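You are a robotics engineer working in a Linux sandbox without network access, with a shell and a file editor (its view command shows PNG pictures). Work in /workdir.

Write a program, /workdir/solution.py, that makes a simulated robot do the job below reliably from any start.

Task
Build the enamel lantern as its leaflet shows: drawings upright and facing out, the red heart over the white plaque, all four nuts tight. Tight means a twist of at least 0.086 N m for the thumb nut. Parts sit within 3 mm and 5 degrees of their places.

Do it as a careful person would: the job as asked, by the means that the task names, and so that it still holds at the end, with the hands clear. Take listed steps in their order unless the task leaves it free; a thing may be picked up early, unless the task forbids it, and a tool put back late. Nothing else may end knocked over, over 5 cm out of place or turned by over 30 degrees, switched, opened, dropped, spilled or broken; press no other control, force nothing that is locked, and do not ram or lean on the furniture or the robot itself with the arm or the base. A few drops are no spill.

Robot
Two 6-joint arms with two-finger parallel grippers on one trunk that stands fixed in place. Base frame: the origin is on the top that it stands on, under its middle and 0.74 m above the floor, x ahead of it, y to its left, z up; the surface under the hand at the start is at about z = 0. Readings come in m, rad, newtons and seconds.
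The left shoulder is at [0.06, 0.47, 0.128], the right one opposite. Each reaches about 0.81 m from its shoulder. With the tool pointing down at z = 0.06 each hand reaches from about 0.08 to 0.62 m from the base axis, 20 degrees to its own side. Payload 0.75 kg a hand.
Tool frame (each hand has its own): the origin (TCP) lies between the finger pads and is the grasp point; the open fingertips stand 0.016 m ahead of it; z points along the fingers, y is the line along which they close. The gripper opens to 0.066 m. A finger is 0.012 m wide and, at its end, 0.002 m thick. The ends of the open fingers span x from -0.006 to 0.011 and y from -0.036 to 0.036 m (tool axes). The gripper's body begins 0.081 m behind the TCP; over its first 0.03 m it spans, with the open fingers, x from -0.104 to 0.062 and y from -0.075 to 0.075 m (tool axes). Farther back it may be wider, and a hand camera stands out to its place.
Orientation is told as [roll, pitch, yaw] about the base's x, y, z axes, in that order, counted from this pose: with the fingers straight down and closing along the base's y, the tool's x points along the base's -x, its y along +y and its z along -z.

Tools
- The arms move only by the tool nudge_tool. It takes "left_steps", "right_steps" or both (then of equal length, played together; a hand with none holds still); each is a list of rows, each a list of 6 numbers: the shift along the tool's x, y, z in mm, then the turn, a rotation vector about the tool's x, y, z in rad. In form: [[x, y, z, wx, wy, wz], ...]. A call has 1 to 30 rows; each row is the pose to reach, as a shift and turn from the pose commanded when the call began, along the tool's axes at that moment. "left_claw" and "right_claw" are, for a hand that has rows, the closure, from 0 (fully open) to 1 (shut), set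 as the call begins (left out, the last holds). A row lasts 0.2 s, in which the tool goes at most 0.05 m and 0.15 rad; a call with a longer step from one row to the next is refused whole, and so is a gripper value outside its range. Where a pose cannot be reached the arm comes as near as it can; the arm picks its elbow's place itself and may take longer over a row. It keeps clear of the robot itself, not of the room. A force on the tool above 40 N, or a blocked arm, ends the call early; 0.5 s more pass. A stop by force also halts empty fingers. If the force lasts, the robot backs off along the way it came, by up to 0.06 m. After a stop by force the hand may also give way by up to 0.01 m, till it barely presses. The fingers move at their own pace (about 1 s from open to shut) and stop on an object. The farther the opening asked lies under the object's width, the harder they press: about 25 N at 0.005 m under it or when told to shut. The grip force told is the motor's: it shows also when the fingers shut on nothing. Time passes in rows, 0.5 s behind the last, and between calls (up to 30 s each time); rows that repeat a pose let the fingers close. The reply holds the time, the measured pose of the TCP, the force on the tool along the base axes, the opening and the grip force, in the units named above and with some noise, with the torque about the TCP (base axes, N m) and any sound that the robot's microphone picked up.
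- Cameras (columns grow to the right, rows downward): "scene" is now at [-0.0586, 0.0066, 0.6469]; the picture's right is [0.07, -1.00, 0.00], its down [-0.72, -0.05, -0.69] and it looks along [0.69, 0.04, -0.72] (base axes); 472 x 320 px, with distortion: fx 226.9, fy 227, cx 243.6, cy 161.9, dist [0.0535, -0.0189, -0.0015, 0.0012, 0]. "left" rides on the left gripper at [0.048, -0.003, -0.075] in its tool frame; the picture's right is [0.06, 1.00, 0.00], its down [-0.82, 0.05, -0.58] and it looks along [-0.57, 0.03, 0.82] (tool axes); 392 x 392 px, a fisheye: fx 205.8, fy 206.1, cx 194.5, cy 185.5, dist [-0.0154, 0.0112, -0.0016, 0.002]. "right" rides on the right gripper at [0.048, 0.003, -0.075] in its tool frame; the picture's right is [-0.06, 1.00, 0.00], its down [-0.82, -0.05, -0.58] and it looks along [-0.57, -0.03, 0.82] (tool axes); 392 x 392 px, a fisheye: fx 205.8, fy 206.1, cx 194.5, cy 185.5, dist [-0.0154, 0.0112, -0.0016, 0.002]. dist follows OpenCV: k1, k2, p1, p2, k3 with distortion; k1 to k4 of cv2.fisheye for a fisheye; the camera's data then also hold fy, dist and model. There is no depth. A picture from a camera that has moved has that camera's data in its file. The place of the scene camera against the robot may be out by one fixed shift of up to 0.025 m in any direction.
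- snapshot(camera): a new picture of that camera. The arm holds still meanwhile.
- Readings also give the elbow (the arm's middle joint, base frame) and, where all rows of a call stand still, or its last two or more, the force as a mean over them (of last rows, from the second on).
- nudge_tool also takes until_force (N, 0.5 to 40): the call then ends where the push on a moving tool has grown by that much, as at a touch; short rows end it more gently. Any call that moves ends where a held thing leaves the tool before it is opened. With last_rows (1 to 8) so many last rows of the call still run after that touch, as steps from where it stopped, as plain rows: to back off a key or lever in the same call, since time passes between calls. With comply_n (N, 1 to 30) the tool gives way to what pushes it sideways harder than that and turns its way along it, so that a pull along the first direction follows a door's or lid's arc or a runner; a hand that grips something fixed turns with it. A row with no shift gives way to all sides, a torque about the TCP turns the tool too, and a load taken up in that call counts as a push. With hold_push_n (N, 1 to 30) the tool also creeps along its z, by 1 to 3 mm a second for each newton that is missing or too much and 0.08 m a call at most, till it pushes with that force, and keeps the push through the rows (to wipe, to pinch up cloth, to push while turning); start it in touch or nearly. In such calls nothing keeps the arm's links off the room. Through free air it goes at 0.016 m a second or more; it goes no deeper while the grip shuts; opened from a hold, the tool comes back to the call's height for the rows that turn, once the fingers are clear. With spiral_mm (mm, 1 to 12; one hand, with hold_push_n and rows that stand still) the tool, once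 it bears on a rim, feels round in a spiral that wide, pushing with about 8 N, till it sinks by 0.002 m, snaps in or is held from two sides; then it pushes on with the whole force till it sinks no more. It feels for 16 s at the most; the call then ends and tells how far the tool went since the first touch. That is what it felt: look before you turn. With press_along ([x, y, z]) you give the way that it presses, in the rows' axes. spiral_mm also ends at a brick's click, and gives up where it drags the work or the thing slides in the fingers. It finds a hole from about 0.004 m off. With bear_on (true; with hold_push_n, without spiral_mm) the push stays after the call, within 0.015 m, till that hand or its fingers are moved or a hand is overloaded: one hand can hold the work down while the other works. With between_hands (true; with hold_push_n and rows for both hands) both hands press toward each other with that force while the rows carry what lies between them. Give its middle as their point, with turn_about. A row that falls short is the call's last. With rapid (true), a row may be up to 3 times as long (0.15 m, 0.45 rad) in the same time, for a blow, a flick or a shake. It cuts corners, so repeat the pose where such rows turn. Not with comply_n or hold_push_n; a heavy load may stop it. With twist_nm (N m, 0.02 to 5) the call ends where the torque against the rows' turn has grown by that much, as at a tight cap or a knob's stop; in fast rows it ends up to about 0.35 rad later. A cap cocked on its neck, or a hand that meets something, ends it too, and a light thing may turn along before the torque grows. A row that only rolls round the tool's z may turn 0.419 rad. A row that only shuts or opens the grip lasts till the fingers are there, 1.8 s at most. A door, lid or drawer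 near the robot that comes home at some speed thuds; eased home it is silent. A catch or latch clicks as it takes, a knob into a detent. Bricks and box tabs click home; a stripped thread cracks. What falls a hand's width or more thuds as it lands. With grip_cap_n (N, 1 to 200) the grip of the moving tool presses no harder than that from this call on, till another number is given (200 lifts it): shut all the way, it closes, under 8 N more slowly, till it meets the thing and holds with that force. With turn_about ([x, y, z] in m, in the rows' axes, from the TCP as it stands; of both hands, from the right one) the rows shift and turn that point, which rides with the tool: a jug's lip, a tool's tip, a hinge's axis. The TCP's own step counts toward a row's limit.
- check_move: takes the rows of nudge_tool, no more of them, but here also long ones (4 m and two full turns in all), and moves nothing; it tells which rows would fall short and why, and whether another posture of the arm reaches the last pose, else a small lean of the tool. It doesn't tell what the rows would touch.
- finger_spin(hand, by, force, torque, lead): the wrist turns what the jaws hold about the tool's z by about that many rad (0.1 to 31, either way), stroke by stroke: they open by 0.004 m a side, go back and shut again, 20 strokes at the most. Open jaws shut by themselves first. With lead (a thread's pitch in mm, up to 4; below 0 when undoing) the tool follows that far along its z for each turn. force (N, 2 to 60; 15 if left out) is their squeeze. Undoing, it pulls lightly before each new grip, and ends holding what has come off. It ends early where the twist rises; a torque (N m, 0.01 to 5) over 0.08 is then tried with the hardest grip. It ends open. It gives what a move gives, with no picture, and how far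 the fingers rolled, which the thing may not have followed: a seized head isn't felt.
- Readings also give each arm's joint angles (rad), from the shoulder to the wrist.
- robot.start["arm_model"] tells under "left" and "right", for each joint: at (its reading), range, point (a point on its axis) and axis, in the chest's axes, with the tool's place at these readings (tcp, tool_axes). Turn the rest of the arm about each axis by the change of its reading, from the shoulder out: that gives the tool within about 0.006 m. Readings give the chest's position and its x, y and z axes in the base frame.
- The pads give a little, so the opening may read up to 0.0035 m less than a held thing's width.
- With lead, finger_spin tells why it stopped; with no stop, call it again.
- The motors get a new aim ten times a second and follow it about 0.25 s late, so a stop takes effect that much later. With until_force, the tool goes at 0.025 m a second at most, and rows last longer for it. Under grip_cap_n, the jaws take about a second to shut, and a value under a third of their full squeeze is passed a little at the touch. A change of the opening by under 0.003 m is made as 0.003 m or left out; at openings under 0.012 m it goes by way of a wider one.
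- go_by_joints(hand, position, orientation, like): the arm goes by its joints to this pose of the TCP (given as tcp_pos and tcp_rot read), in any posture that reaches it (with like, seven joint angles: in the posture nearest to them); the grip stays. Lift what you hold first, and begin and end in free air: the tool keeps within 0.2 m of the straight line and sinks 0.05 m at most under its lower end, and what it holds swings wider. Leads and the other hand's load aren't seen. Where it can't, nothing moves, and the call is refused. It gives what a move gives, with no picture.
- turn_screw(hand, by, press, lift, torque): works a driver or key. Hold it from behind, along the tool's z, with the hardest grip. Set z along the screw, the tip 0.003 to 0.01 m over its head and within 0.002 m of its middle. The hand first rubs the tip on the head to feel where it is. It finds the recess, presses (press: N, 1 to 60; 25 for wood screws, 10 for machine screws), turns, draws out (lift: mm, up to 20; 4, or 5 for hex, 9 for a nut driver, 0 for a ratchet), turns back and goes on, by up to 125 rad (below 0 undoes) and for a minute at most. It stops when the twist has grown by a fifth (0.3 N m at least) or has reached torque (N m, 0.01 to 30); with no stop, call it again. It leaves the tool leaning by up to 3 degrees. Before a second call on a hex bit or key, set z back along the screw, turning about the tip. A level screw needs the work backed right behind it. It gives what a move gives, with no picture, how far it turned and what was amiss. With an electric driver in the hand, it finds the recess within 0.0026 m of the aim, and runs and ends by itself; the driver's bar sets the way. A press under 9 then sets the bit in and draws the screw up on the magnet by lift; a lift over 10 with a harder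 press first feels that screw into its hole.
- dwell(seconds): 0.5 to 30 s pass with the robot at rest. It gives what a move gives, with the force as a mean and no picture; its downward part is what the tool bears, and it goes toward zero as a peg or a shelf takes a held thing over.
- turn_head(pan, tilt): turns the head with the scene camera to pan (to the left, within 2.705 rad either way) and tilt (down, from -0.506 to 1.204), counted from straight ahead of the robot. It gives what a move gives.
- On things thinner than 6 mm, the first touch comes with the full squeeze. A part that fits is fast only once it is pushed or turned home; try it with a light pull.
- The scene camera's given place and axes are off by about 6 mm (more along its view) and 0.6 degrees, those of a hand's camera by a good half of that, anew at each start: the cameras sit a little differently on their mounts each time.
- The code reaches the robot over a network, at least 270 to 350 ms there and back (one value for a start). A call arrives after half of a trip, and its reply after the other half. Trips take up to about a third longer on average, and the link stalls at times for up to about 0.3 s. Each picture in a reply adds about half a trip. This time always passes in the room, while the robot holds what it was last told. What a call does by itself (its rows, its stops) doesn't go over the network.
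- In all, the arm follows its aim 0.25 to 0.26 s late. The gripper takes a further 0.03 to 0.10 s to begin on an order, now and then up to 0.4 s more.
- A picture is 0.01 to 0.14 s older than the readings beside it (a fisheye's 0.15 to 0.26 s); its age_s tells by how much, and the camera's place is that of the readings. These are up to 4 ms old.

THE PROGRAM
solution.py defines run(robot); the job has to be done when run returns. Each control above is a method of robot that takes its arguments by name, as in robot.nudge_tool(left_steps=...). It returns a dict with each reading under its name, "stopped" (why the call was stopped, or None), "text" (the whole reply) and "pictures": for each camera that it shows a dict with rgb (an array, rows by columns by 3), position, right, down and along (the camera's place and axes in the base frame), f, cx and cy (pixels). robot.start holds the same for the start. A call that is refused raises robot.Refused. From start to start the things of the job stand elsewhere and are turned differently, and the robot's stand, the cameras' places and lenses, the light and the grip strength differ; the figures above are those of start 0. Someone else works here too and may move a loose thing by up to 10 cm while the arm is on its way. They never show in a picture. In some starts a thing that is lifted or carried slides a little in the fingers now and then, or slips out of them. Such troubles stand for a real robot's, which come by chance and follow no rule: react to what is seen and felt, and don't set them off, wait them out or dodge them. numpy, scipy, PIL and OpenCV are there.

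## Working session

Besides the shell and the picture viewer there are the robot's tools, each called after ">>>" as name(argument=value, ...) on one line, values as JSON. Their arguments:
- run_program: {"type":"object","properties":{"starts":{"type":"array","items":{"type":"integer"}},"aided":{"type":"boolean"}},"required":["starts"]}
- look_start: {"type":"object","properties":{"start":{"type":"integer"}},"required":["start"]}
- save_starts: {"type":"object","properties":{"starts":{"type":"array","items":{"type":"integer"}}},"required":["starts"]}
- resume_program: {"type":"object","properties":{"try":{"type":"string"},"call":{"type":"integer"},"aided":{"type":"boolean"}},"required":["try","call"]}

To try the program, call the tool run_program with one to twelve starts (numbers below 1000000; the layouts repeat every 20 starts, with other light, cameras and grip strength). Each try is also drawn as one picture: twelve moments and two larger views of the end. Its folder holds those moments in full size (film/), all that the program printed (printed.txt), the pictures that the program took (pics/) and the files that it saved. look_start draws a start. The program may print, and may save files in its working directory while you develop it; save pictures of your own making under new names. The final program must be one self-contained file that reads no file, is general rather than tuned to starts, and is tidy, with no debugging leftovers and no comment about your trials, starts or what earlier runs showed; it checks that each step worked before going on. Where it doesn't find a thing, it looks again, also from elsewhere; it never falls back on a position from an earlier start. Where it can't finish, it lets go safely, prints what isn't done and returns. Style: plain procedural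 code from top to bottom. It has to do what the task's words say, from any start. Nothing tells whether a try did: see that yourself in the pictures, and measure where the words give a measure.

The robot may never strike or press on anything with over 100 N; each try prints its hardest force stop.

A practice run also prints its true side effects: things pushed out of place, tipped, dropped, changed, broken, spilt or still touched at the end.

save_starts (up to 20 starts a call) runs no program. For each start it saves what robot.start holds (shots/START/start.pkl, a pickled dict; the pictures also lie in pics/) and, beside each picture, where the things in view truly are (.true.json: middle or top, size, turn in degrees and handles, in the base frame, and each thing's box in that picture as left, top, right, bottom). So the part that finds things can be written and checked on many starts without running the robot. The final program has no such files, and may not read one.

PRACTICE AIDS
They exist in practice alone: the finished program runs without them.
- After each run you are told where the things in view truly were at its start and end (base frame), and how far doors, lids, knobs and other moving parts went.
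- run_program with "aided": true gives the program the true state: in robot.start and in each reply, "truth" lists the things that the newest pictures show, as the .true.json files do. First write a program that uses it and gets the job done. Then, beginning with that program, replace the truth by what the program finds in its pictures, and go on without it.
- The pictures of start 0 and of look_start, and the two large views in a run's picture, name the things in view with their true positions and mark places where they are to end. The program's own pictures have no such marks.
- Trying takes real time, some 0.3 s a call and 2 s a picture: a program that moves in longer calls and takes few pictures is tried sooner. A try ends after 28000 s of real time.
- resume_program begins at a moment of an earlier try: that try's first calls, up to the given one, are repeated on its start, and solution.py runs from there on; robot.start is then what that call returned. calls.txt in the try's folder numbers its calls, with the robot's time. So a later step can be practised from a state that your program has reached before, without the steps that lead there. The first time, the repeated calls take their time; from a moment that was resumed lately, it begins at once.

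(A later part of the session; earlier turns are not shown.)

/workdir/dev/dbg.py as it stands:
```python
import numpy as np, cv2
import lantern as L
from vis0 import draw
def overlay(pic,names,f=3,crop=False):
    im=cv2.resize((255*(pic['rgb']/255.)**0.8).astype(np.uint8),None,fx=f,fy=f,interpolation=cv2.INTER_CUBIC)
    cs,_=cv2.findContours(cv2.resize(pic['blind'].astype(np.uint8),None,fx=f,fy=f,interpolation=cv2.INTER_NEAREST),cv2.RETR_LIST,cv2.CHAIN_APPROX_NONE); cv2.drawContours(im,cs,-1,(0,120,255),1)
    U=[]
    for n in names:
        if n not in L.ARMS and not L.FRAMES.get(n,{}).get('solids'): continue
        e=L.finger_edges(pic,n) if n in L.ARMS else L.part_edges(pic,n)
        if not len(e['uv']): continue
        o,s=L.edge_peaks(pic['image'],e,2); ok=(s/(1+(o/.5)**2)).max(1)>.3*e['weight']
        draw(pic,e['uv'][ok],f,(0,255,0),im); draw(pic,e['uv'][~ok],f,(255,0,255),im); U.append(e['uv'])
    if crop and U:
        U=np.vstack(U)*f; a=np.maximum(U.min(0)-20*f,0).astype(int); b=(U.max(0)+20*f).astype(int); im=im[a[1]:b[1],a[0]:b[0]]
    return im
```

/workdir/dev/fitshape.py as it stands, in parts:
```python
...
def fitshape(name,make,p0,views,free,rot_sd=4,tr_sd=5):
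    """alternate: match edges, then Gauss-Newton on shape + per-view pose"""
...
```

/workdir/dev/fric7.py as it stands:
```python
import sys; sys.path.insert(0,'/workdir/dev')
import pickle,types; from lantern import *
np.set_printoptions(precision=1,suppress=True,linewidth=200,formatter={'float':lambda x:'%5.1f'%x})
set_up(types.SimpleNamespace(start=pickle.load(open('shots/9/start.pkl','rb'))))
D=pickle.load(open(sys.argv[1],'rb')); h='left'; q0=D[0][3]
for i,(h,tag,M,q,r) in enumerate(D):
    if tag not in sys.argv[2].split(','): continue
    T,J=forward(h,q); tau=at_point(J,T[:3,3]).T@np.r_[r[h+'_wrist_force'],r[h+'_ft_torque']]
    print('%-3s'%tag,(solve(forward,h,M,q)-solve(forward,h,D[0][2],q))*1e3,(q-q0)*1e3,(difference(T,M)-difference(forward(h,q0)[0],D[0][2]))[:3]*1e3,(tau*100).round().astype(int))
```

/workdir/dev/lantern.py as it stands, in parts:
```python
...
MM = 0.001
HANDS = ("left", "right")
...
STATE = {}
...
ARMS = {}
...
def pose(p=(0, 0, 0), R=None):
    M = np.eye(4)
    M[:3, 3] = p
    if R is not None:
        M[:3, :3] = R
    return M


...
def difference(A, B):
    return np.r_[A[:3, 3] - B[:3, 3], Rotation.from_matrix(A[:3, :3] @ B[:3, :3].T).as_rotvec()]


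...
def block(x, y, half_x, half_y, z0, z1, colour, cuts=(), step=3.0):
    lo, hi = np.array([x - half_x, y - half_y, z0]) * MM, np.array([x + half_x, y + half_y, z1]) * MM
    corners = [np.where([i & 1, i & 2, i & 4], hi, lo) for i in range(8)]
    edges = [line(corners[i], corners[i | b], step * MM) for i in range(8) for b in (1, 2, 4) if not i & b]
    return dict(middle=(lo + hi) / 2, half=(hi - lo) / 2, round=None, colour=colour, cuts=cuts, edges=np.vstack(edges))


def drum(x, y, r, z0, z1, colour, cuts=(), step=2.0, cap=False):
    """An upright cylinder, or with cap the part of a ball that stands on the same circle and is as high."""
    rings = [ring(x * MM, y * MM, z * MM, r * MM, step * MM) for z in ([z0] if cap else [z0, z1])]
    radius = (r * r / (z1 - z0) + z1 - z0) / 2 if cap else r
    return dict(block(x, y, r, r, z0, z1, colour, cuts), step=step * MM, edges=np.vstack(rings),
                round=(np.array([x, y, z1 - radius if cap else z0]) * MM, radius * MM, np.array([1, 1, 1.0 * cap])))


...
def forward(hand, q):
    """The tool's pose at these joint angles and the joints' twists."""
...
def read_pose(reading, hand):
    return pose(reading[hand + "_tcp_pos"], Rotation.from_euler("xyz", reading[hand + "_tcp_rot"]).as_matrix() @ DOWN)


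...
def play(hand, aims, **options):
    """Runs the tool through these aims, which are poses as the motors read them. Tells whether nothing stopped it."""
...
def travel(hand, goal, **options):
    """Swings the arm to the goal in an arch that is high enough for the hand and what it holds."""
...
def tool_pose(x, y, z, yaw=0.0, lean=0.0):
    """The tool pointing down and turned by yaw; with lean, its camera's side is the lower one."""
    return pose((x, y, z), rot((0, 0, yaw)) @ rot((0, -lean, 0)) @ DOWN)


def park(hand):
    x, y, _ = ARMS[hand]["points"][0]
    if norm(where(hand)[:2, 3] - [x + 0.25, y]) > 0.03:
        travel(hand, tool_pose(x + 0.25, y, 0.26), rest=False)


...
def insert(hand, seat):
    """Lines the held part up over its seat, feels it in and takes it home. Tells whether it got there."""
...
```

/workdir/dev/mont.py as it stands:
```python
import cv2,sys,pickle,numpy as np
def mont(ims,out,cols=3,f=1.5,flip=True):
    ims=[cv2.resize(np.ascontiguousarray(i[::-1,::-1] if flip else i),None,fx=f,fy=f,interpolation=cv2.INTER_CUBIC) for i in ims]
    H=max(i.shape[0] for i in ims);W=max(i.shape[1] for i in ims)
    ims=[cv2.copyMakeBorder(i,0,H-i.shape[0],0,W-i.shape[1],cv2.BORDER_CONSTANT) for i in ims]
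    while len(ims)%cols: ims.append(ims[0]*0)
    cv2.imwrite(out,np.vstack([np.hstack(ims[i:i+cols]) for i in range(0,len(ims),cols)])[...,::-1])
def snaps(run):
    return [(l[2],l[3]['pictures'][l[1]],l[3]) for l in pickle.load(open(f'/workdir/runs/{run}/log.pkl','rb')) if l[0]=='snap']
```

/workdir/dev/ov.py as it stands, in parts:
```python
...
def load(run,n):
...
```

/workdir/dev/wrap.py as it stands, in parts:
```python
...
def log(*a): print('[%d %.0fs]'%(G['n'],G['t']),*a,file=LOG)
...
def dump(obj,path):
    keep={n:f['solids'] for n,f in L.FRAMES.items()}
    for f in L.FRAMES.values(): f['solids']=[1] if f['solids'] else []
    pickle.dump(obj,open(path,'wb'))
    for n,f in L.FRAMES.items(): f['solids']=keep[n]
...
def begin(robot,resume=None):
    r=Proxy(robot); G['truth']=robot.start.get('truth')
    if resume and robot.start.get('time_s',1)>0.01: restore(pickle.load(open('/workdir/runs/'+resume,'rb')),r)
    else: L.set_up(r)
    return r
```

```bash
cd /workdir; python dev/fric7.py runs/012_start9/D.pkl A,B,A4,B4,z,p
```

```text
A   [  0.0   0.0   0.0   0.0   0.0   0.0] [  0.0   0.0   0.0   0.0   0.0   0.0] [  0.0   0.0   0.0] [15 55 24 11 -4 -3]
B   [ -5.8  -0.3  13.6 -11.1  -6.3  -3.0] [ -0.1   0.6   3.1 -12.9   0.3   1.0] [ -2.0  -1.9   3.1] [ 14  -8 -65   5 -46   1]
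A   [ -0.0   0.0   0.0   0.0  -0.0  -0.0] [ -0.2  -0.5   4.7  -3.1   4.3   0.3] [  0.3   2.0  -1.6] [  6  94 112   8  44  -4]
B   [ -5.8  -0.3  13.6 -11.1  -6.3  -3.0] [ -0.1   0.2   3.3 -12.9   0.4   0.9] [ -2.0  -1.8   3.2] [-22 -38 -62  -8 -22   2]
A   [  0.0  -0.0   0.0   0.0   0.0   0.0] [ -0.1  -0.1   1.8 -10.4   4.7   2.8] [  1.6   1.6  -0.5] [ -4   7 103   3  70  -5]
B   [ -5.8  -0.3  13.6 -11.1  -6.3  -3.0] [ -0.2  -0.6   3.5  -8.1  -3.6   1.1] [ -2.7  -2.6   3.6] [  42  -63 -100    9  -53    7]
A   [ -0.0   0.0  -0.0   0.0   0.0  -0.0] [ -0.1  -0.4   3.0  -2.3   4.3   1.5] [  0.2   1.6  -1.1] [-57  89 183  -4  93   3]
B   [ -5.8  -0.3  13.6 -11.1  -6.3  -3.0] [  0.1  -0.4   7.3 -13.7  -5.1   2.4] [ -2.1  -1.9   2.4] [  38  -29 -139   -1  -84   -3]
A   [ -0.0   0.0   0.0   0.0  -0.0  -0.0] [  0.1  -0.3   6.4  -7.5   4.4   3.2] [  0.8   2.5  -2.2] [ 22 103 181  25  83   1]
B   [ -5.8  -0.3  13.6 -11.1  -6.3  -3.0] [ -0.5  -0.9  10.7 -13.1  -4.9   2.0] [ -2.1  -1.0   1.4] [   9  -31 -113   -4  -63    1]
A4  [  0.0  -0.0   0.0   0.0   0.0   0.0] [ -1.1  -0.3   7.4  -4.2   1.7   0.6] [  0.8   2.3  -2.5] [ -2  83 179  17  91  -1]
B4  [ -5.8  -0.3  13.6 -11.1  -6.3  -3.0] [ -0.4  -0.1   6.5 -15.2  -1.4   2.4] [ -1.6  -1.3   2.4] [  60  -52 -145    9  -78   -1]
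A4  [  0.0   0.0  -0.0   0.0   0.0   0.0] [ -0.9  -0.3   2.6  -0.9   9.8  -0.2] [  0.3   2.6  -1.4] [-23  47 115  -4  60  -2]
B4  [ -5.8  -0.3  13.6 -11.1  -6.3  -3.0] [ -0.8  -0.2   3.8 -10.4  -0.9   0.9] [ -2.1  -1.9   3.2] [   9  -52 -110   -2  -61    6]
A4  [  0.0   0.0   0.0   0.0   0.0   0.0] [ -0.4  -1.3  -2.7  -5.6  14.1   1.5] [  1.0   2.3   0.9] [-43  62 150  -4  79  -3]
B4  [ -5.8  -0.3  13.6 -11.1  -6.3  -3.0] [ -1.3  -1.7   3.4 -16.7  -0.5  -0.2] [ -0.8  -1.6   4.3] [  36  -69 -126   -2  -68   -4]
A4  [  0.0  -0.0  -0.0   0.0   0.0   0.0] [ -1.3  -1.1   2.9  -4.1   3.7  -0.7] [  1.1   1.7  -0.6] [-10  14  49  -8  36  -8]
B4  [ -5.8  -0.3  13.6 -11.1  -6.3  -3.0] [ -1.9  -1.1   3.5 -14.2   2.1  -2.0] [ -1.0  -1.1   3.7] [ 50 -37 -70  16 -39   1]
z   [ -0.0   0.0  -0.0   0.0   0.0  -0.0] [ -1.3  -0.9   3.7   0.3   5.0  -1.0] [  0.3   2.0  -1.3] [-56 141 184  -5  70  -1]
z   [ -0.0   0.0  -0.0   0.0   0.0  -0.0] [ -0.9  -0.9   3.4  -0.2   4.5   1.4] [  0.2   1.8  -1.1] [-45  57 123 -10  63   0]
z   [  0.0   0.2   1.1  -0.2  -1.2   0.3] [ -0.5  -1.7   4.1  -1.5   3.1   2.6] [  0.2   1.7  -0.4] [-18  18  86  -4  53  -2]
z   [  0.0   0.4   2.1  -0.3  -2.5   0.7] [ -0.6  -1.3   2.1  -1.2   4.5   2.0] [  0.3   1.5   0.4] [  3 105 122  13  51  -1]
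z   [  0.0   0.6   3.2  -0.5  -3.7   1.0] [ -1.3  -0.9   1.0   1.1   5.2  -1.0] [  0.3   1.4   0.9] [-34  51  65 -11  35  -3]
z   [  0.0   0.8   4.3  -0.7  -5.0   1.3] [ -1.3  -0.7   0.0   1.2   5.9  -1.2] [  0.3   1.3   1.5] [-41   4  37 -13  34   1]
z   [  0.0   1.0   5.3  -0.9  -6.2   1.7] [ -0.7  -1.8   2.6   0.4   0.2   0.3] [  0.1   0.8   1.9] [-23  47  33  -6   8  -1]
z   [  0.0   1.2   6.4  -1.0  -7.4   2.0] [ -0.3  -1.1   1.3  -0.3   0.1   0.9] [  0.1   0.4   2.5] [ 14 -26  16   3  27  -1]
z   [  0.0   1.4   7.5  -1.2  -8.7   2.3] [ -0.3  -1.1   1.5  -0.4  -0.3   0.9] [  0.1   0.4   2.8] [ -7 -29   8  -4  24  -4]
z   [  0.0   1.6   8.5  -1.4  -9.9   2.7] [ -0.3  -1.1   1.5  -0.4  -0.3   0.9] [  0.1   0.4   3.2] [-12 -22 -28  -8  -7  -2]
z   [  0.0   1.9   9.6  -1.5 -11.1   3.0] [ -0.4  -1.1   1.2  -0.1  -4.7   1.6] [  0.2  -0.5   4.0] [ 47 -41 -86   4 -43  -4]
z   [  0.0   2.1  10.6  -1.7 -12.4   3.3] [ -0.4  -1.0   1.5  -0.1  -5.0   1.7] [  0.2  -0.5   4.3] [-12 -88 -99 -19 -29  -2]
z   [  0.0   2.3  11.7  -1.9 -13.6   3.7] [ -0.1  -0.7   1.4  -0.3  -5.2   2.1] [  0.1  -0.6   4.6] [  16  -91 -145  -14  -64   -6]
z   [  0.0   2.5  12.7  -2.1 -14.8   4.0] [ -0.7  -1.7   4.3   0.3  -9.9  -0.1] [  0.2  -0.7   4.7] [ -41 -106 -160  -31  -65   -2]
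z   [  0.0   2.7  13.8  -2.3 -16.1   4.4] [ -0.7  -1.2   4.6   0.1 -10.7   0.2] [  0.2  -0.8   4.8] [ -45  -72 -129  -30  -56   -5]
z   [  0.0   2.9  14.8  -2.4 -17.3   4.7] [ -0.5  -1.5   5.4  -0.0 -11.1   0.5] [  0.1  -0.7   5.1] [  38  -93 -141   -9  -61   -7]
z   [  0.0   3.2  15.9  -2.6 -18.5   5.0] [ -0.7  -1.1   9.2   0.5 -15.8   1.0] [ -0.0  -0.7   4.2] [  26  -58 -113   -2  -53   -3]
z   [  0.0   3.4  16.9  -2.8 -19.8   5.4] [ -0.7  -1.3  10.2   0.4 -16.5   1.1] [ -0.0  -0.6   4.4] [   5  -52 -110   -9  -52   -2]
z   [  0.0   3.6  17.9  -3.0 -21.0   5.7] [ -0.8  -1.5  11.1   0.3 -17.3   1.3] [ -0.0  -0.5   4.6] [  47  -71 -100    3  -40   -4]
z   [  0.0   3.8  19.0  -3.1 -22.2   6.0] [ -0.4  -2.1  12.7  -0.0 -18.1   2.0] [ -0.2  -0.3   4.8] [  24  -55 -108    0  -52   -2]
z   [  0.0   4.1  20.0  -3.3 -23.5   6.4] [ -1.1  -0.9  17.0   1.7 -20.2  -0.4] [ -0.3   0.3   3.1] [  37  -46 -116    0  -60   -4]
z   [  0.0   4.3  21.0  -3.5 -24.7   6.7] [ -1.0  -1.1  18.0   1.5 -20.9   0.0] [ -0.4   0.4   3.3] [  3 -29 -60  -2 -29  -1]
z   [  0.0   4.5  22.1  -3.7 -25.9   7.1] [ -1.0  -1.4  18.7   1.5 -21.3   0.1] [ -0.4   0.5   3.6] [  3 -60 -82  -6 -28  -3]
z   [  0.0   4.8  23.1  -3.9 -27.1   7.4] [ -0.4  -0.7  18.1  -1.4 -19.8   5.8] [ -0.2   0.6   3.9] [ 16 -21 -51   1 -21  -2]
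z   [  0.0   5.0  24.1  -4.1 -28.4   7.7] [ -1.0  -1.6  21.1   0.4 -22.9   2.9] [ -0.3   0.8   3.8] [ 26   3 -47   2 -30  -5]
z   [  0.0   5.2  25.2  -4.2 -29.6   8.1] [ -0.2  -2.2  22.0  -1.5 -27.0   4.8] [ -0.4   0.2   4.5] [-18 -13 -84 -13 -47  -2]
z   [  0.0   5.5  26.2  -4.4 -30.8   8.4] [ -0.3  -1.0  22.7  -1.7 -28.9   5.2] [ -0.3  -0.0   4.2] [  10  -83 -119   -7  -45    0]
z   [  0.0   5.7  27.2  -4.6 -32.1   8.8] [ -0.4  -1.2  23.7  -1.8 -29.6   5.4] [ -0.3   0.1   4.4] [   6  -77 -123  -10  -50   -2]
z   [  0.0   5.9  28.2  -4.8 -33.3   9.1] [  0.2  -1.2  24.2  -3.4 -31.7   6.9] [ -0.3  -0.2   4.8] [-16 -46 -89 -14 -38  -4]
z   [  0.0   6.2  29.2  -5.0 -34.5   9.5] [  0.1  -1.3  25.4  -3.5 -32.8   7.1] [ -0.3  -0.1   4.9] [  28  -85 -129    1  -51    1]
z   [  0.0   6.4  30.3  -5.2 -35.7   9.8] [  0.4  -1.0  27.0  -3.9 -34.6   7.9] [ -0.4  -0.1   4.7] [-12 -58 -74 -11 -23  -2]
p   [  0.0  -0.0   0.0   0.0   0.0  -0.0] [ -0.2  -0.6  15.1  -0.7  -3.0   4.7] [ -0.5   3.0  -5.0] [ 17 112 125  25  39   7]
p   [  0.0   0.0  -0.0  -0.0   0.0   0.0] [ -0.1  -0.7  13.2  -0.5  -1.1   4.2] [ -0.5   2.9  -4.4] [-31 112 118  -2  35  -2]
p   [  0.0   0.0  -0.0   0.0   1.0  -0.0] [ -0.1  -0.5  12.0  -0.3  -0.0   4.0] [ -0.5   2.6  -4.0] [-1 53 98 10 52  3]
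p   [  0.0   0.0  -0.0   0.0   2.0  -0.0] [ -0.3  -1.2  12.8  -0.5  -2.4   4.0] [ -0.4   2.2  -3.8] [-16  82 120   6  50   0]
p   [  0.0   0.0  -0.0   0.0   3.0  -0.0] [ -0.7  -1.0  11.4  -0.2  -1.4   3.2] [ -0.2   1.9  -3.4] [ -3  47   0  -1 -13   1]
p   [  0.0   0.0  -0.0   0.0   4.0  -0.0] [ -1.2  -1.2  11.0   1.5  -1.7   0.8] [ -0.1   1.7  -3.1] [24 77 56 13 11  0]
p   [  0.0   0.0  -0.0  -0.0   5.0   0.0] [ -0.6  -1.8  11.8  -0.3  -3.2   3.3] [ -0.1   1.4  -2.8] [ 9 34 23  9  7  7]
p   [  0.0   0.0  -0.0   0.0   6.0  -0.0] [ -0.2  -1.5  10.4  -0.2   8.5   4.0] [ -0.4   3.0  -3.2] [  5  84 150  23  68   9]
p   [  0.0   0.0  -0.0   0.0   7.0  -0.0] [  0.2  -2.3  11.3  -1.6   6.8   5.2] [ -0.4   2.7  -2.9] [-32  74 134   8  67   3]
p   [  0.0   0.0  -0.0   0.0   8.0  -0.0] [  0.3  -1.9   9.7  -1.5   7.9   5.0] [ -0.4   2.3  -2.5] [-34  71 131   8  64   5]
p   [  0.0   0.0  -0.0   0.0   9.0  -0.0] [ -1.2  -1.1   7.6   1.5   8.9   2.7] [ -0.1   1.9  -2.2] [-64  29  90  -7  53   5]
p   [  0.0   0.0  -0.0   0.0  10.0  -0.0] [ -0.9  -2.0   8.8   0.5   6.8   2.7] [ -0.0   1.6  -2.0] [-11  73  99   9  40   3]
p   [  0.0   0.0  -0.0   0.0  11.0  -0.0] [ -0.9  -1.8   7.8   0.6   7.5   2.5] [ -0.0   1.4  -1.7] [-14  41  60   5  25   1]
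p   [  0.0   0.0  -0.0   0.0  12.0  -0.0] [ -0.0  -1.2   6.0   0.4   9.0   3.1] [ -0.3   0.9  -1.3] [59 30  9 30 -3  4]
p   [  0.0   0.0  -0.0   0.0  13.0  -0.0] [ -0.5  -2.7   8.7  -0.9   9.4   3.6] [  0.0   1.6  -1.6] [-28  82  60  -4   7  -4]
p   [  0.0   0.0  -0.0   0.0  14.0  -0.0] [ -0.5  -2.7   8.5  -0.9   9.7   3.5] [  0.0   1.4  -1.4] [-43  31  25  -6   3   5]
p   [  0.0   0.0  -0.0   0.0  15.0  -0.0] [ -0.5  -2.5   7.8  -0.9  10.2   3.5] [  0.0   1.1  -1.2] [ 11   4 -49  -1 -38  -2]
p   [  0.0   0.0  -0.0   0.0  16.0  -0.0] [ -0.3  -2.8   8.3  -1.0  10.1   3.7] [ -0.0   1.0  -1.2] [-36   7 -22 -16 -19  -3]
p   [  0.0   0.0  -0.0   0.0  17.0  -0.0] [ -0.4  -3.0   8.3  -0.5  10.0   2.3] [ -0.0   0.8  -1.0] [  9  16 -30   5 -29   0]
p   [  0.0   0.0  -0.0   0.0  18.0  -0.0] [ -0.4  -3.0   8.3  -0.5  10.0   2.3] [ -0.0   0.7  -0.9] [-27  -1 -28  -9 -13  -2]
p   [  0.0   0.0  -0.0   0.0  19.0  -0.0] [  0.1  -3.1   8.7  -3.3  10.0   4.4] [  0.2   0.6  -0.8] [ -8  17 -21  -2 -24  -1]
p   [  0.0   0.0  -0.0   0.0  20.0  -0.0] [  0.3  -3.2   8.5  -3.4  10.3   4.5] [  0.1   0.4  -0.7] [ -4   9 -26  -4 -24  -6]
p   [  0.0   0.0  -0.0   0.0  21.0  -0.0] [  0.3  -3.6   9.0  -3.4  10.2   4.5] [  0.2   0.3  -0.6] [   6  -15 -126   -8  -81   -3]
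p   [  0.0   0.0  -0.0   0.0  22.0  -0.0] [  1.0  -3.3   8.7  -5.7  20.9   6.1] [  0.1   2.0  -1.1] [-32  66 104   5  44   1]
p   [  0.0   0.0  -0.0   0.0  23.0  -0.0] [  1.1  -3.1   7.7  -5.6  21.7   5.9] [  0.1   1.7  -0.9] [-38  19  33  -7  19   0]
```

```bash
cd /workdir; cat > solution.py <<'E'
import sys; sys.path.insert(0,'/workdir/dev')
from wrap import *
from lantern import *
def run(robot):
    r=begin(robot); D=[]; rng=np.random.default_rng(1)
    try:
        for h in HANDS: L.park(h)
        for h,goal in (('left',tool_pose(.2,0,.19,-.9,.45)),('right',tool_pose(.33,-.05,.13,.9,0))):
            L.travel(h,goal); a=ARMS[h]; c=a['q']+a['lag'][:,0]
            def go(tag,aims):
                L.play(h,[forward(h,M)[0] for M in aims]); D.append((h,tag,a['aim'].copy(),L.read_pose(STATE['reading'],h)))
            d=np.array([15,-25,-20,20,20,20])*MM
            P=dict(jump=[1,1,1,0,0,0],ramp=[1,1,1,.75,.5,.25,0,0],big=[2,2,2,0,0,0],slow=[1,1,1,.8,.6,.45,.3,.2,.12,.06,.02,0,0],
                   di2=[k*(-1)**j for j,k in enumerate(np.linspace(1,0,10)) for _ in range(2)],di1=[k*(-1)**j for j,k in enumerate(np.linspace(2.5,0,20))])
            for tag,w in P.items():
                for i in range(10):
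                    t=c+rng.normal(size=6)*.002
                    go(tag,[t+d*k for k in w]); go(tag+'+',[t+np.eye(6)[1]*k*.008 for k in (1,2,3,3)])
            L.park(h)
    except Exception: log(traceback.format_exc())
    pickle.dump(D,open('D.pkl','wb'))
E
cat > dev/fric8.py <<'E'
import sys; sys.path.insert(0,'/workdir/dev')
import pickle,types; from lantern import *
np.set_printoptions(precision=2,suppress=True,linewidth=200,formatter={'float':lambda x:'%5.2f'%x})
D=pickle.load(open(sys.argv[1],'rb')); T=pose((0,0,.055))
for h in HANDS:
    for tag in dict.fromkeys(d[1] for d in D):
        if tag[-1]=='+': continue
        E,F=[np.array([difference(d[3]@T,d[2]@T) for d in D if d[:2]==(h,t)])*1e3 for t in(tag,tag+'+')]
        print(h,'%-5s'%tag,E.mean(0)[:3],'sd',E.std(0),'| dip',(F-E).mean(0)[:3],'sd',(F-E).std(0)[:3],'abs sd',F.std(0)[:3])
E
```

```text
(no output)
```

>>> run_program(starts=[9], aided=true)

```text
start 9: the program ran to its end; ended at 706 s after 268 calls; force stops 0; side effects: none; picture: runs/013_start9/film.png
truly, at the start (base frame, m): lantern base middle [0.18, 0.01, 0.057], turned -90.0 degrees; candle cup middle [0.218, 0.141, 0.011], turned -151.0 degrees; tea light middle [0.205, 0.215, 0.015], turned 90.0 degrees; grooved post middle [0.29, 0.125, 0.058], turned -90.0 degrees; grooved post middle [0.29, 0.185, 0.058], turned -90.0 degrees; grooved post middle [0.29, 0.245, 0.058], turned -90.0 degrees; grooved post middle [0.29, 0.305, 0.058], turned -90.0 degrees; red heart panel middle [0.299, -0.23, 0.045], turned -90.0 degrees; yellow star panel middle [0.233, -0.13, 0.045], turned -90.0 degrees; green leaf panel middle [0.233, -0.23, 0.045], turned -90.0 degrees; blue flower panel middle [0.299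, -0.13, 0.045], turned -90.0 degrees; top frame middle [0.13, -0.175, 0.019], turned -90.0 degrees; copper dome middle [0.304, 0.395, 0.018], turned 147.0 degrees; thumb nut middle [0.115, 0.125, 0.014], turned 90.0 degrees; thumb nut middle [0.115, 0.185, 0.014], turned 90.0 degrees; thumb nut middle [0.115, 0.245, 0.014], turned 90.0 degrees
truly, at the end (base frame, m): lantern base middle [0.18, 0.01, 0.057], turned -90.0 degrees; candle cup middle [0.218, 0.141, 0.011], turned -151.0 degrees; tea light middle [0.205, 0.215, 0.015], turned 90.0 degrees; grooved post middle [0.29, 0.125, 0.058], turned -90.0 degrees; grooved post middle [0.29, 0.185, 0.058], turned -90.0 degrees; grooved post middle [0.29, 0.245, 0.058], turned -90.0 degrees; grooved post middle [0.29, 0.305, 0.058], turned -90.0 degrees; red heart panel middle [0.299, -0.23, 0.045], turned -90.0 degrees; yellow star panel middle [0.233, -0.13, 0.045], turned -90.0 degrees; green leaf panel middle [0.233, -0.23, 0.045], turned -90.0 degrees; blue flower panel middle [0.299, -0.13, 0.045], turned -90.0 degrees; top frame middle [0.13, -0.175, 0.019], turned -90.0 degrees; copper dome middle [0.304, 0.395, 0.018], turned 147.0 degrees; thumb nut middle [0.115, 0.125, 0.014], turned 90.0 degrees; thumb nut middle [0.115, 0.185, 0.014], turned 90.0 degrees; thumb nut middle [0.115, 0.245, 0.014], turned 90.0 degrees
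```

```bash
cd /workdir; python dev/fric8.py runs/013_start9/D.pkl
```

```text
left jump  [-1.27  0.80 -3.08] sd [ 0.95  0.72  1.39  1.91  1.91  1.04] | dip [ 1.04  0.77 -0.65] sd [ 0.60  0.46  1.64] abs sd [ 0.85  0.46  0.64]
left ramp  [-1.49  0.99 -2.57] sd [ 0.32  0.65  0.68  2.29  1.95  2.13] | dip [ 0.85  0.14 -0.27] sd [ 0.32  0.73  0.77] abs sd [ 0.24  0.44  0.41]
left big   [-0.65  1.22 -2.38] sd [ 1.16  0.80  0.93  2.52  1.72  1.99] | dip [ 0.85  0.66 -1.20] sd [ 0.68  0.65  1.88] abs sd [ 1.15  0.85  1.52]
left slow  [-0.95  0.97 -2.97] sd [ 0.66  0.28  0.83  1.88  3.30  2.33] | dip [ 1.04  0.25  0.32] sd [ 0.81  0.56  0.97] abs sd [ 0.47  0.64  0.57]
left di2   [ 0.99  3.57 -10.41] sd [ 0.58  0.91  1.20  2.69  1.70  1.60] | dip [ 0.32 -0.40  5.57] sd [ 0.68  0.62  2.00] abs sd [ 0.74  1.30  1.69]
left di1   [ 1.06  3.02 -9.39] sd [ 0.67  1.68  1.51  4.67  1.52  2.57] | dip [-0.08 -0.01  5.00] sd [ 0.38  0.98  1.86] abs sd [ 0.86  1.38  1.85]
right jump  [ 0.63  0.61 -1.01] sd [ 0.73  0.92  1.61  2.15  1.92  2.77] | dip [ 0.42 -0.72 -0.03] sd [ 0.68  0.73  1.16] abs sd [ 0.85  0.88  1.53]
right ramp  [ 0.21  0.51 -2.09] sd [ 0.77  0.58  0.90  3.08  2.36  3.39] | dip [ 0.70 -1.05  0.16] sd [ 0.74  1.07  2.13] abs sd [ 0.69  0.69  1.47]
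right big   [ 1.55  0.11 -1.46] sd [ 1.30  1.19  1.40  2.27  2.03  2.27] | dip [ 0.14 -1.16 -0.58] sd [ 0.63  0.76  1.09] abs sd [ 1.01  1.02  1.41]
right slow  [-0.27  0.73 -1.84] sd [ 0.38  0.31  0.92  1.66  2.07  2.31] | dip [ 0.93 -1.18 -0.02] sd [ 0.53  1.19  1.65] abs sd [ 0.53  1.09  1.55]
right di2   [ 2.06 -3.34 -9.71] sd [ 1.12  0.74  1.07  3.31  2.48  1.73] | dip [ 0.59  0.88  6.92] sd [ 1.01  0.69  1.40] abs sd [ 1.18  0.83  1.26]
right di1   [ 2.30 -2.92 -8.95] sd [ 0.98  1.23  1.83  3.11  3.36  1.61] | dip [ 0.50  0.44  5.90] sd [ 0.96  0.89  1.43] abs sd [ 0.61  0.53  0.91]
```

```bash
cd /workdir; python dev/ovc.py 010_start9 33:cup,48:cup,51:cup,58:cup,65:cup,72:cup,79:cup,91:cup,100:cup,65:cup! 320 5
```

```text
(no output)
```

View /workdir/tmp/a.png

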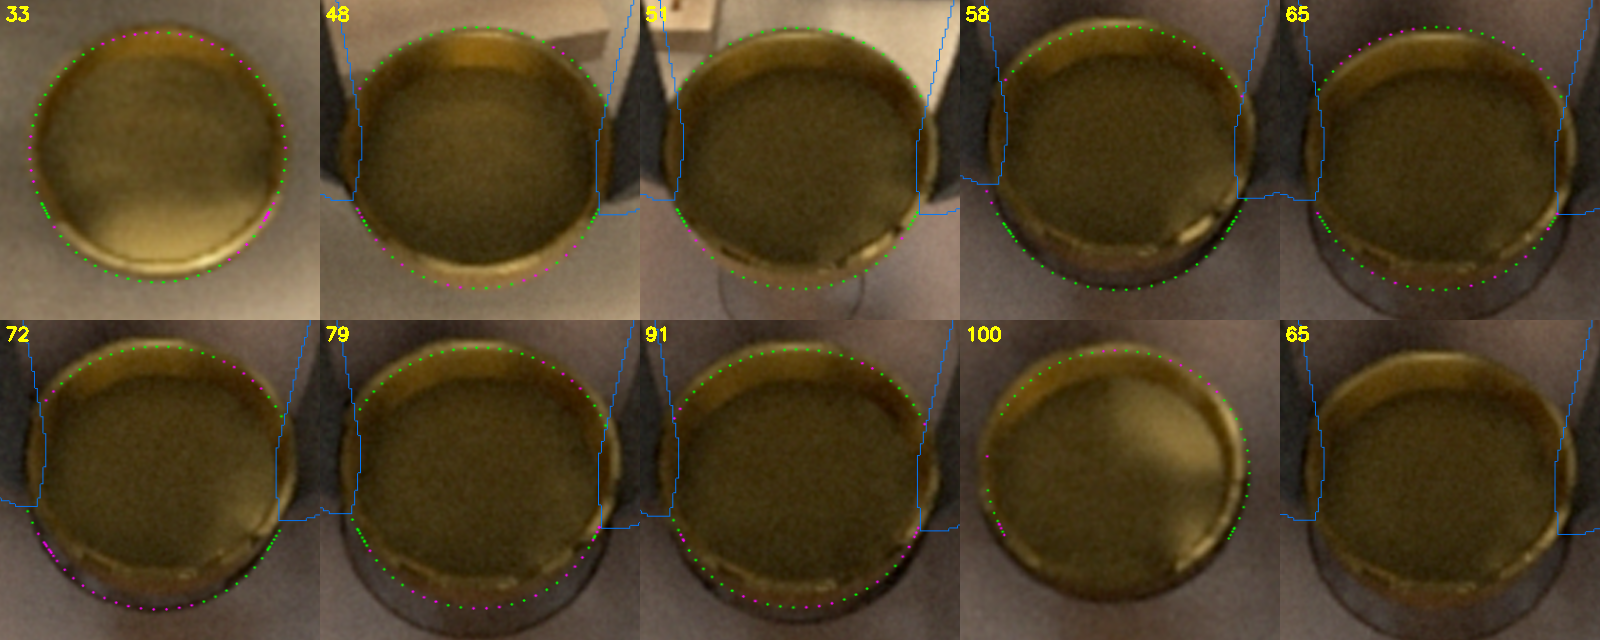

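```bash
cd /workdir; python dev/ov.py 010_start9 209,221 3 50,60,330,340
```

```text
(no output)
```

View /workdir/tmp/a.png

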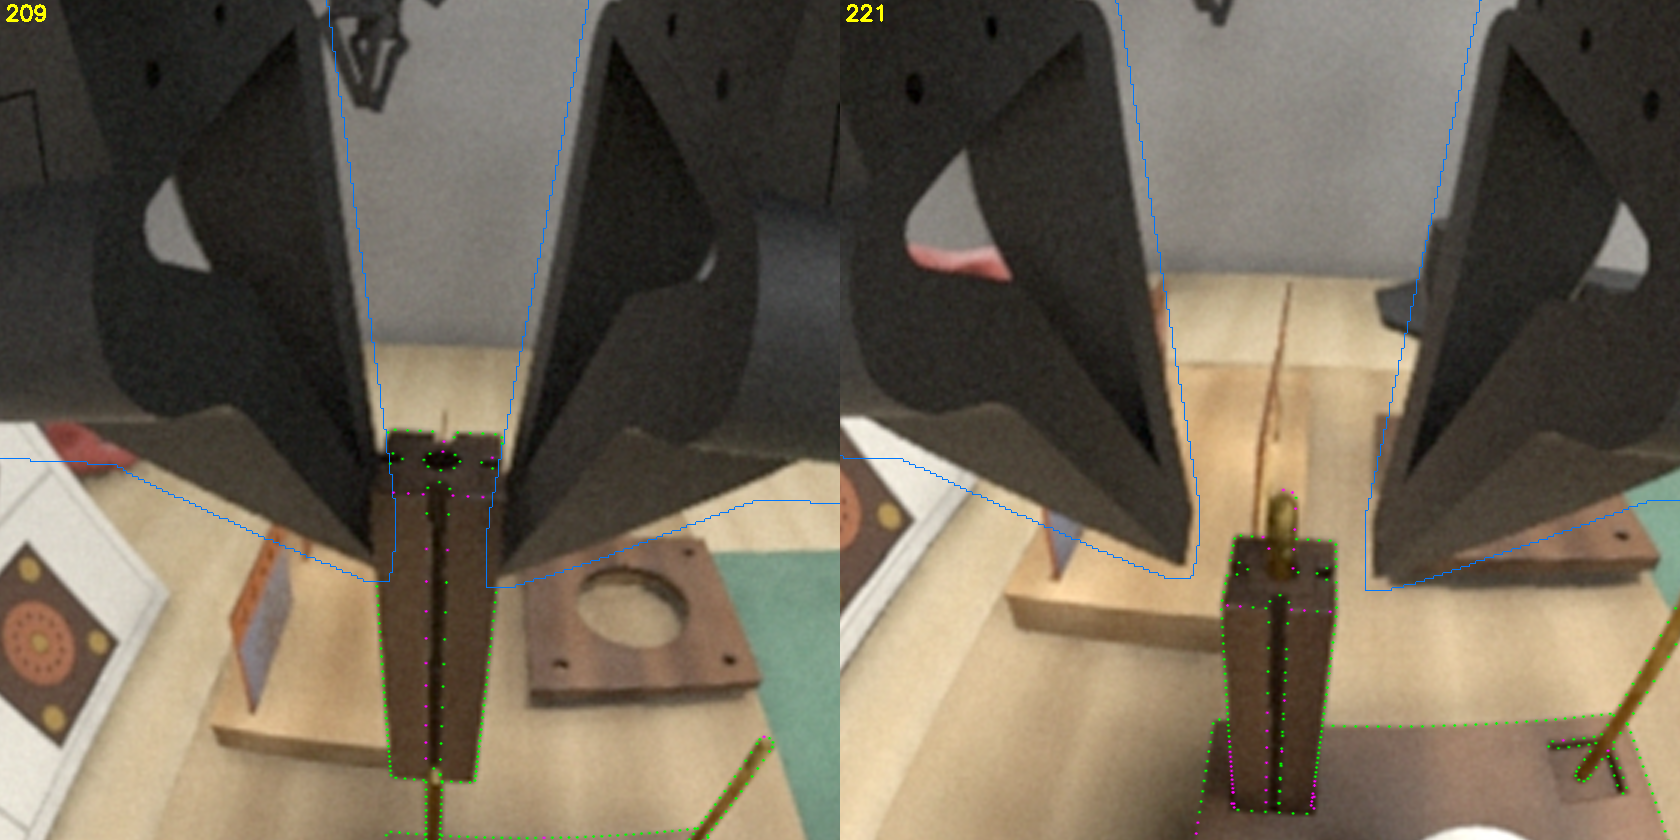

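```bash
cd /workdir; cat dev/fitshape.py; grep "pic " runs/010_start9/log.txt | awk '{printf "%s ",$1}' | tr -d '['
```

```text
import sys; sys.path.insert(0,'/workdir/dev')
from ov import *; from lantern import *; from ovc import crop
from scipy.optimize import least_squares
def fitshape(name,make,p0,views,free,rot_sd=4,tr_sd=5):
    """alternate: match edges, then Gauss-Newton on shape + per-view pose"""
    p=np.array(p0,float); V=[]
    for run,n in views:
        pic,d=load(run,n); SHAPES[kind(name)]=FRAMES[name]['solids']=make(p); fade(name,1,[tr_sd]*3+[rot_sd]*3); measure(pic,name,0)
        V.append([pic,(dict(STATE),{k:dict(v) for k,v in FRAMES.items()},dict(ARMS))])
    for it in range(8):
        A=np.eye(len(free))/9; b=(np.array(p0)-p)[free]/9; sc=[]; ims=[]
        for pic,(S,F,AR) in V:
            STATE.update(S); FRAMES.clear(); FRAMES.update(F); ARMS.update(AR); FRAMES[name]['solids']=make(p); fade(name,1,[1,1,1,.1,.1,.1]); sc.append(measure(pic,name,0)); S.update(STATE)
            e=part_edges(pic,name); o,s=edge_peaks(pic['image'],e,3); k=(s/(1+(o/1.)**2)).argmax(1); r=np.arange(len(k)); o,s=o[r,k],s[r,k]; w=s/(1+(o/(1.2 if it<4 else .6))**2)**2*4
            M=where(name); eye=carry(inverse(M),where(pic['lens'])[:3,3]); cols=[]
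            for j in free:
                q=p.copy(); q[j]+=.2; e0=in_picture(pic,M,outline(make(p),eye)); e1=in_picture(pic,M,outline(make(q),eye))
                i0=norm(e['uv'][:,None]-e0['uv']).argmin(1)
                d=e1['uv'][None]-e['uv'][:,None]; dn=(d*e1['normal'][None]).sum(2); cost=norm(d)*.3+abs(dn)+5*(1-abs(e['normal']@e1['normal'].T))+300*abs(e['depth'][:,None]-e1['depth'])
                i=cost.argmin(1); n_=unit(e['normal']+e1['normal'][i]*np.sign((e['normal']*e1['normal'][i]).sum(1))[:,None]); cols.append((d[r,i]*n_).sum(1)/.2)
            Js=np.array(cols).T; Jp=e['slope']*np.array([tr_sd]*3+[rot_sd]*3)*MM
            N=np.linalg.inv(Jp.T*w@Jp+np.eye(6)); W=np.diag(w)-(Jp.T*w).T@N@(Jp.T*w); A+=Js.T@W@Js; b+=Js.T@W@o
            if it==7: ims.append(crop(pic,[name],320))
        p[free]+=np.clip(np.linalg.solve(A,b),-1.5,1.5)
    print(name,p,'sd',np.sqrt(np.diag(np.linalg.inv(A))),'scores',np.array(sc)); return ims
if __name__=='__main__':
    R='008_start9'; ims=[]
    ims+=fitshape('dome',lambda p:[drum(0,0,p[0],p[1],p[2],COPPER,cap=True),drum(0,0,p[0],p[1]-p[7],p[1],COPPER),drum(0,0,p[3],p[4],p[5],BRASS,step=1.5),drum(0,0,p[6],p[2]-1,p[4],BRASS)],[33,7,21,7,26,36,3,1],[(R,33),(R,38),('004_x',0)][:2],[1,2,3,4,7])
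    WAX[0]=[130,115,100]
    ims+=fitshape('light',lambda p:[drum(0,0,p[0],0,p[1],WAX)],[19,18],[(R,42),(R,47),(R,51)],[1])
    ims+=fitshape('cup',lambda p:[drum(0,0,p[0],0,p[1],BRASS)],[21.5,10],[(R,56),(R,61),(R,80)],[1])
    ims+=fitshape('nut 1',lambda p:[drum(0,0,p[0],p[3],p[1],BRASS,step=1),drum(0,0,p[0],p[1],p[2],BRASS,cap=True,step=1)],[10,14,16.5,1],[(R,66),(R,71),(R,75)],[1,3])
    mont(ims,'/workdir/tmp/a.png',cols=4,f=1,flip=False)
2 4 7 9 10 13 15 18 23 25 28 33 39 48 51 53 58 65 72 79 86 91 100 103 109 118 120 122 128 135 142 149 154 157 164 168 174 180 183 189 192 195 202 206 209 213 221 224 228 235 237 243 250 257 260 267 270 274 282 285 291 300 302 308 311 313 321 
```

```bash
cd /workdir; cat > dev/fit2.py <<'E'
from fitshape import *
R='010_start9'; ims=[]
def base(p):
    C=[(x*p[9]/41,y*p[9]/41) for x,y in CORNERS]
    return [block(0,0,p[0],p[0],p[1],18,WALNUT,[block(x,y,p[4],p[4],p[5],18,.9*WALNUT) for x,y in C]+[drum(0,0,p[6],16,18,.9*WALNUT,step=3)]),block(-p[0],0,.5,17,p[7],p[8],WAX)]+[drum(x,y,p[3],14,p[2],BRASS,step=4) for x,y in C]
ims+=fitshape('base',base,[58,4,102.5,2,9.7,14,22.7,6.5,15.5,41],[(R,n) for n in (13,15,18,23,25,28,51,53,58,120,122,183,189,237,243,302,308,321,282)],[0,1,2,3,4,5,6,7,8])[::2]
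def post(p):
    return [block(0,0,p[0],p[0],0,p[1],WALNUT,[drum(0,0,p[2],0,p[1],.5*SHADE)]+[block((p[0]-1.6)*x,(p[0]-1.6)*y,1.6 if x else p[3],1.6 if y else p[3],0,p[1],SHADE,step=6) for x,y in((1,0),(-1,0),(0,1),(0,-1))],step=2)]
ims+=fitshape('post 3',post,[9,75,2.65,1.5],[(R,n) for n in (224,228,235,237,243,274)],[0,2,3])[::2]
ims+=fitshape('post 4',post,[9,75,2.65,1.5],[(R,n) for n in (285,291,300,302,313)],[0,2,3])[::3]
mont(ims,'/workdir/tmp/a.png',cols=5,f=1,flip=False)
E
time python dev/fit2.py
```

```text
base [ 58.06   4.08 102.16   2.04  10.03  11.54  22.95   6.5   10.9   41.  ] sd [0.02 0.12 0.1  0.01 0.03 0.1  0.07 3.   2.  ] scores [0.74 0.81 0.76 0.79 0.8  0.78 0.69 0.71 0.64 0.66 0.72 0.71 0.75 0.73 0.75 0.79 0.79 0.76 0.75]
post 3 [ 8.97 75.    2.62  1.2 ] sd [0.03 0.05 0.03] scores [0.8  0.82 0.81 0.77 0.74 0.76]
post 4 [ 8.99 75.    2.58  1.26] sd [0.03 0.06 0.03] scores [0.86 0.8  0.84 0.79 0.81]
real	1m2.585s
user	1m32.515s
sys	0m0.827s
```

View /workdir/tmp/a.png

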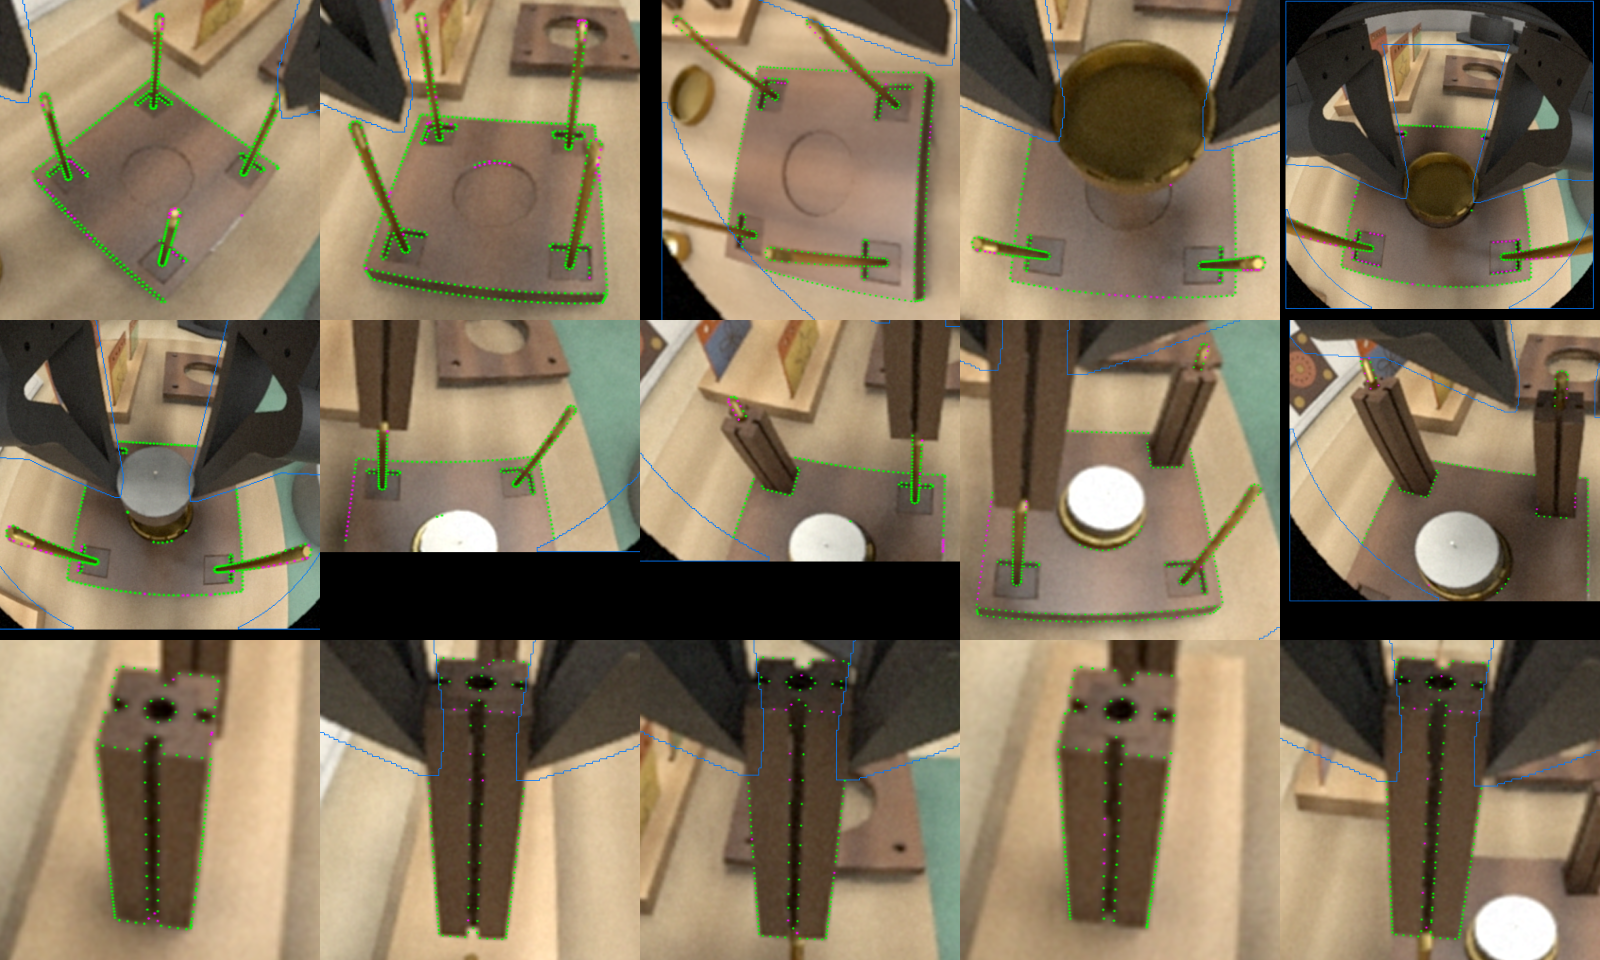

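```bash
cd /workdir; python - <<'E'
import json
T=json.load(open('shots/9/pics/000_scene.true.json'))['things']; seen=set()
for t in T:
    if t['name'] not in seen: seen.add(t['name']); print({k:v for k,v in t.items() if k not in('box',)})
E
grep -E "home|placed|CHECK" runs/010_start9/log.txt | head -12; cat > dev/fit2.py <<'E'
from fitshape import *
R='010_start9'; ims=[]
WALNUT[0]*=.8
def base(p):
    C=[(x*p[9]/41,y*p[9]/41) for x,y in CORNERS]
    return [block(0,0,p[0],p[0],p[1],18,WALNUT,[block(x,y,p[4],p[4],p[5],18,.9*WALNUT) for x,y in C]+[drum(0,0,p[6],p[7],18,WALNUT*[[.5],[.9]],step=3)]),block(-p[0],0,.5,17,6.5,15.5,WAX)]+[drum(x,y,p[3],p[5],p[2],BRASS,step=4) for x,y in C]
ims+=fitshape('base',base,[58,4,102.5,2,10,12,23,15,15.5,41],[(R,n) for n in (13,15,18,23,25,28,51)],[0,1,2,3,4,5,6,7])
E
python dev/fit2.py
```

```text
{'name': 'lantern base', 'centre': [0.18, 0.01, 0.057], 'size': [0.116, 0.116, 0.102], 'yaw': -90.0, 'tilt': 0, 'foot_top_z': [0.006, 0.109]}
{'name': 'candle cup', 'centre': [0.218, 0.141, 0.011], 'size': [0.043, 0.043, 0.01], 'yaw': -151.0, 'tilt': 0, 'foot_top_z': [0.006, 0.016]}
{'name': 'tea light', 'centre': [0.205, 0.215, 0.015], 'size': [0.038, 0.038, 0.018], 'yaw': 90.0, 'tilt': 0, 'foot_top_z': [0.006, 0.024]}
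{'name': 'grooved post', 'centre': [0.29, 0.125, 0.058], 'size': [0.018, 0.018, 0.075], 'yaw': -90.0, 'tilt': 0, 'foot_top_z': [0.02, 0.095]}
{'name': 'red heart panel', 'centre': [0.299, -0.23, 0.045], 'size': [0.07, 0.002, 0.069], 'yaw': -90.0, 'tilt': 3, 'foot_top_z': [0.01, 0.079]}
{'name': 'yellow star panel', 'centre': [0.233, -0.13, 0.045], 'size': [0.07, 0.002, 0.069], 'yaw': -90.0, 'tilt': 3, 'foot_top_z': [0.01, 0.079]}
{'name': 'green leaf panel', 'centre': [0.233, -0.23, 0.045], 'size': [0.07, 0.002, 0.069], 'yaw': -90.0, 'tilt': 3, 'foot_top_z': [0.01, 0.079]}
{'name': 'blue flower panel', 'centre': [0.299, -0.13, 0.045], 'size': [0.07, 0.002, 0.069], 'yaw': -90.0, 'tilt': 3, 'foot_top_z': [0.01, 0.079]}
{'name': 'top frame', 'centre': [0.13, -0.175, 0.019], 'size': [0.11, 0.11, 0.008], 'yaw': -90.0, 'tilt': 0, 'foot_top_z': [0.015, 0.023]}
{'name': 'copper dome', 'centre': [0.304, 0.395, 0.018], 'size': [0.066, 0.066, 0.036], 'yaw': 147.0, 'tilt': 0, 'foot_top_z': [0.0, 0.036]}
{'name': 'thumb nut', 'centre': [0.115, 0.125, 0.014], 'size': [0.02, 0.02, 0.016], 'yaw': 90.0, 'tilt': 0, 'foot_top_z': [0.006, 0.023]}
[30 70s] CHECKPOINT survey
[30 70s] CHECKPOINT cup
[97 188s] home [-0.   0.8 -0.1  1.3 -1.2 -0. ]
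[100 193s] placed [-0.9  1.2 -1.1 -0.2 -9.2  0. ]
[101 196s] CHECKPOINT light
[161 301s] home [ 0.3 -0.2 -1.  -2.3 -1.4 -1. ]
[164 306s] placed [ 0.   0.1  0.  -0.1  0.  -0. ]
[165 309s] CHECKPOINT post 2
[218 406s] home [ 0.6  0.2 -2.1  3.5  1.9 -0. ]
[221 411s] placed [  0.   -0.3  -2.2   8.2  -3.3 -12.6]
[222 413s] CHECKPOINT post 3
[279 515s] home [ 0.3 -0.2 -2.   1.8  2.7  4.4]
base [ 58.11   4.25 102.27   1.99   9.71  12.64  23.46  12.78  15.5   41.  ] sd [0.03 0.16 0.15 0.02 0.05 0.13 0.07 0.18] scores [0.7  0.81 0.77 0.78 0.8  0.79 0.67]
```

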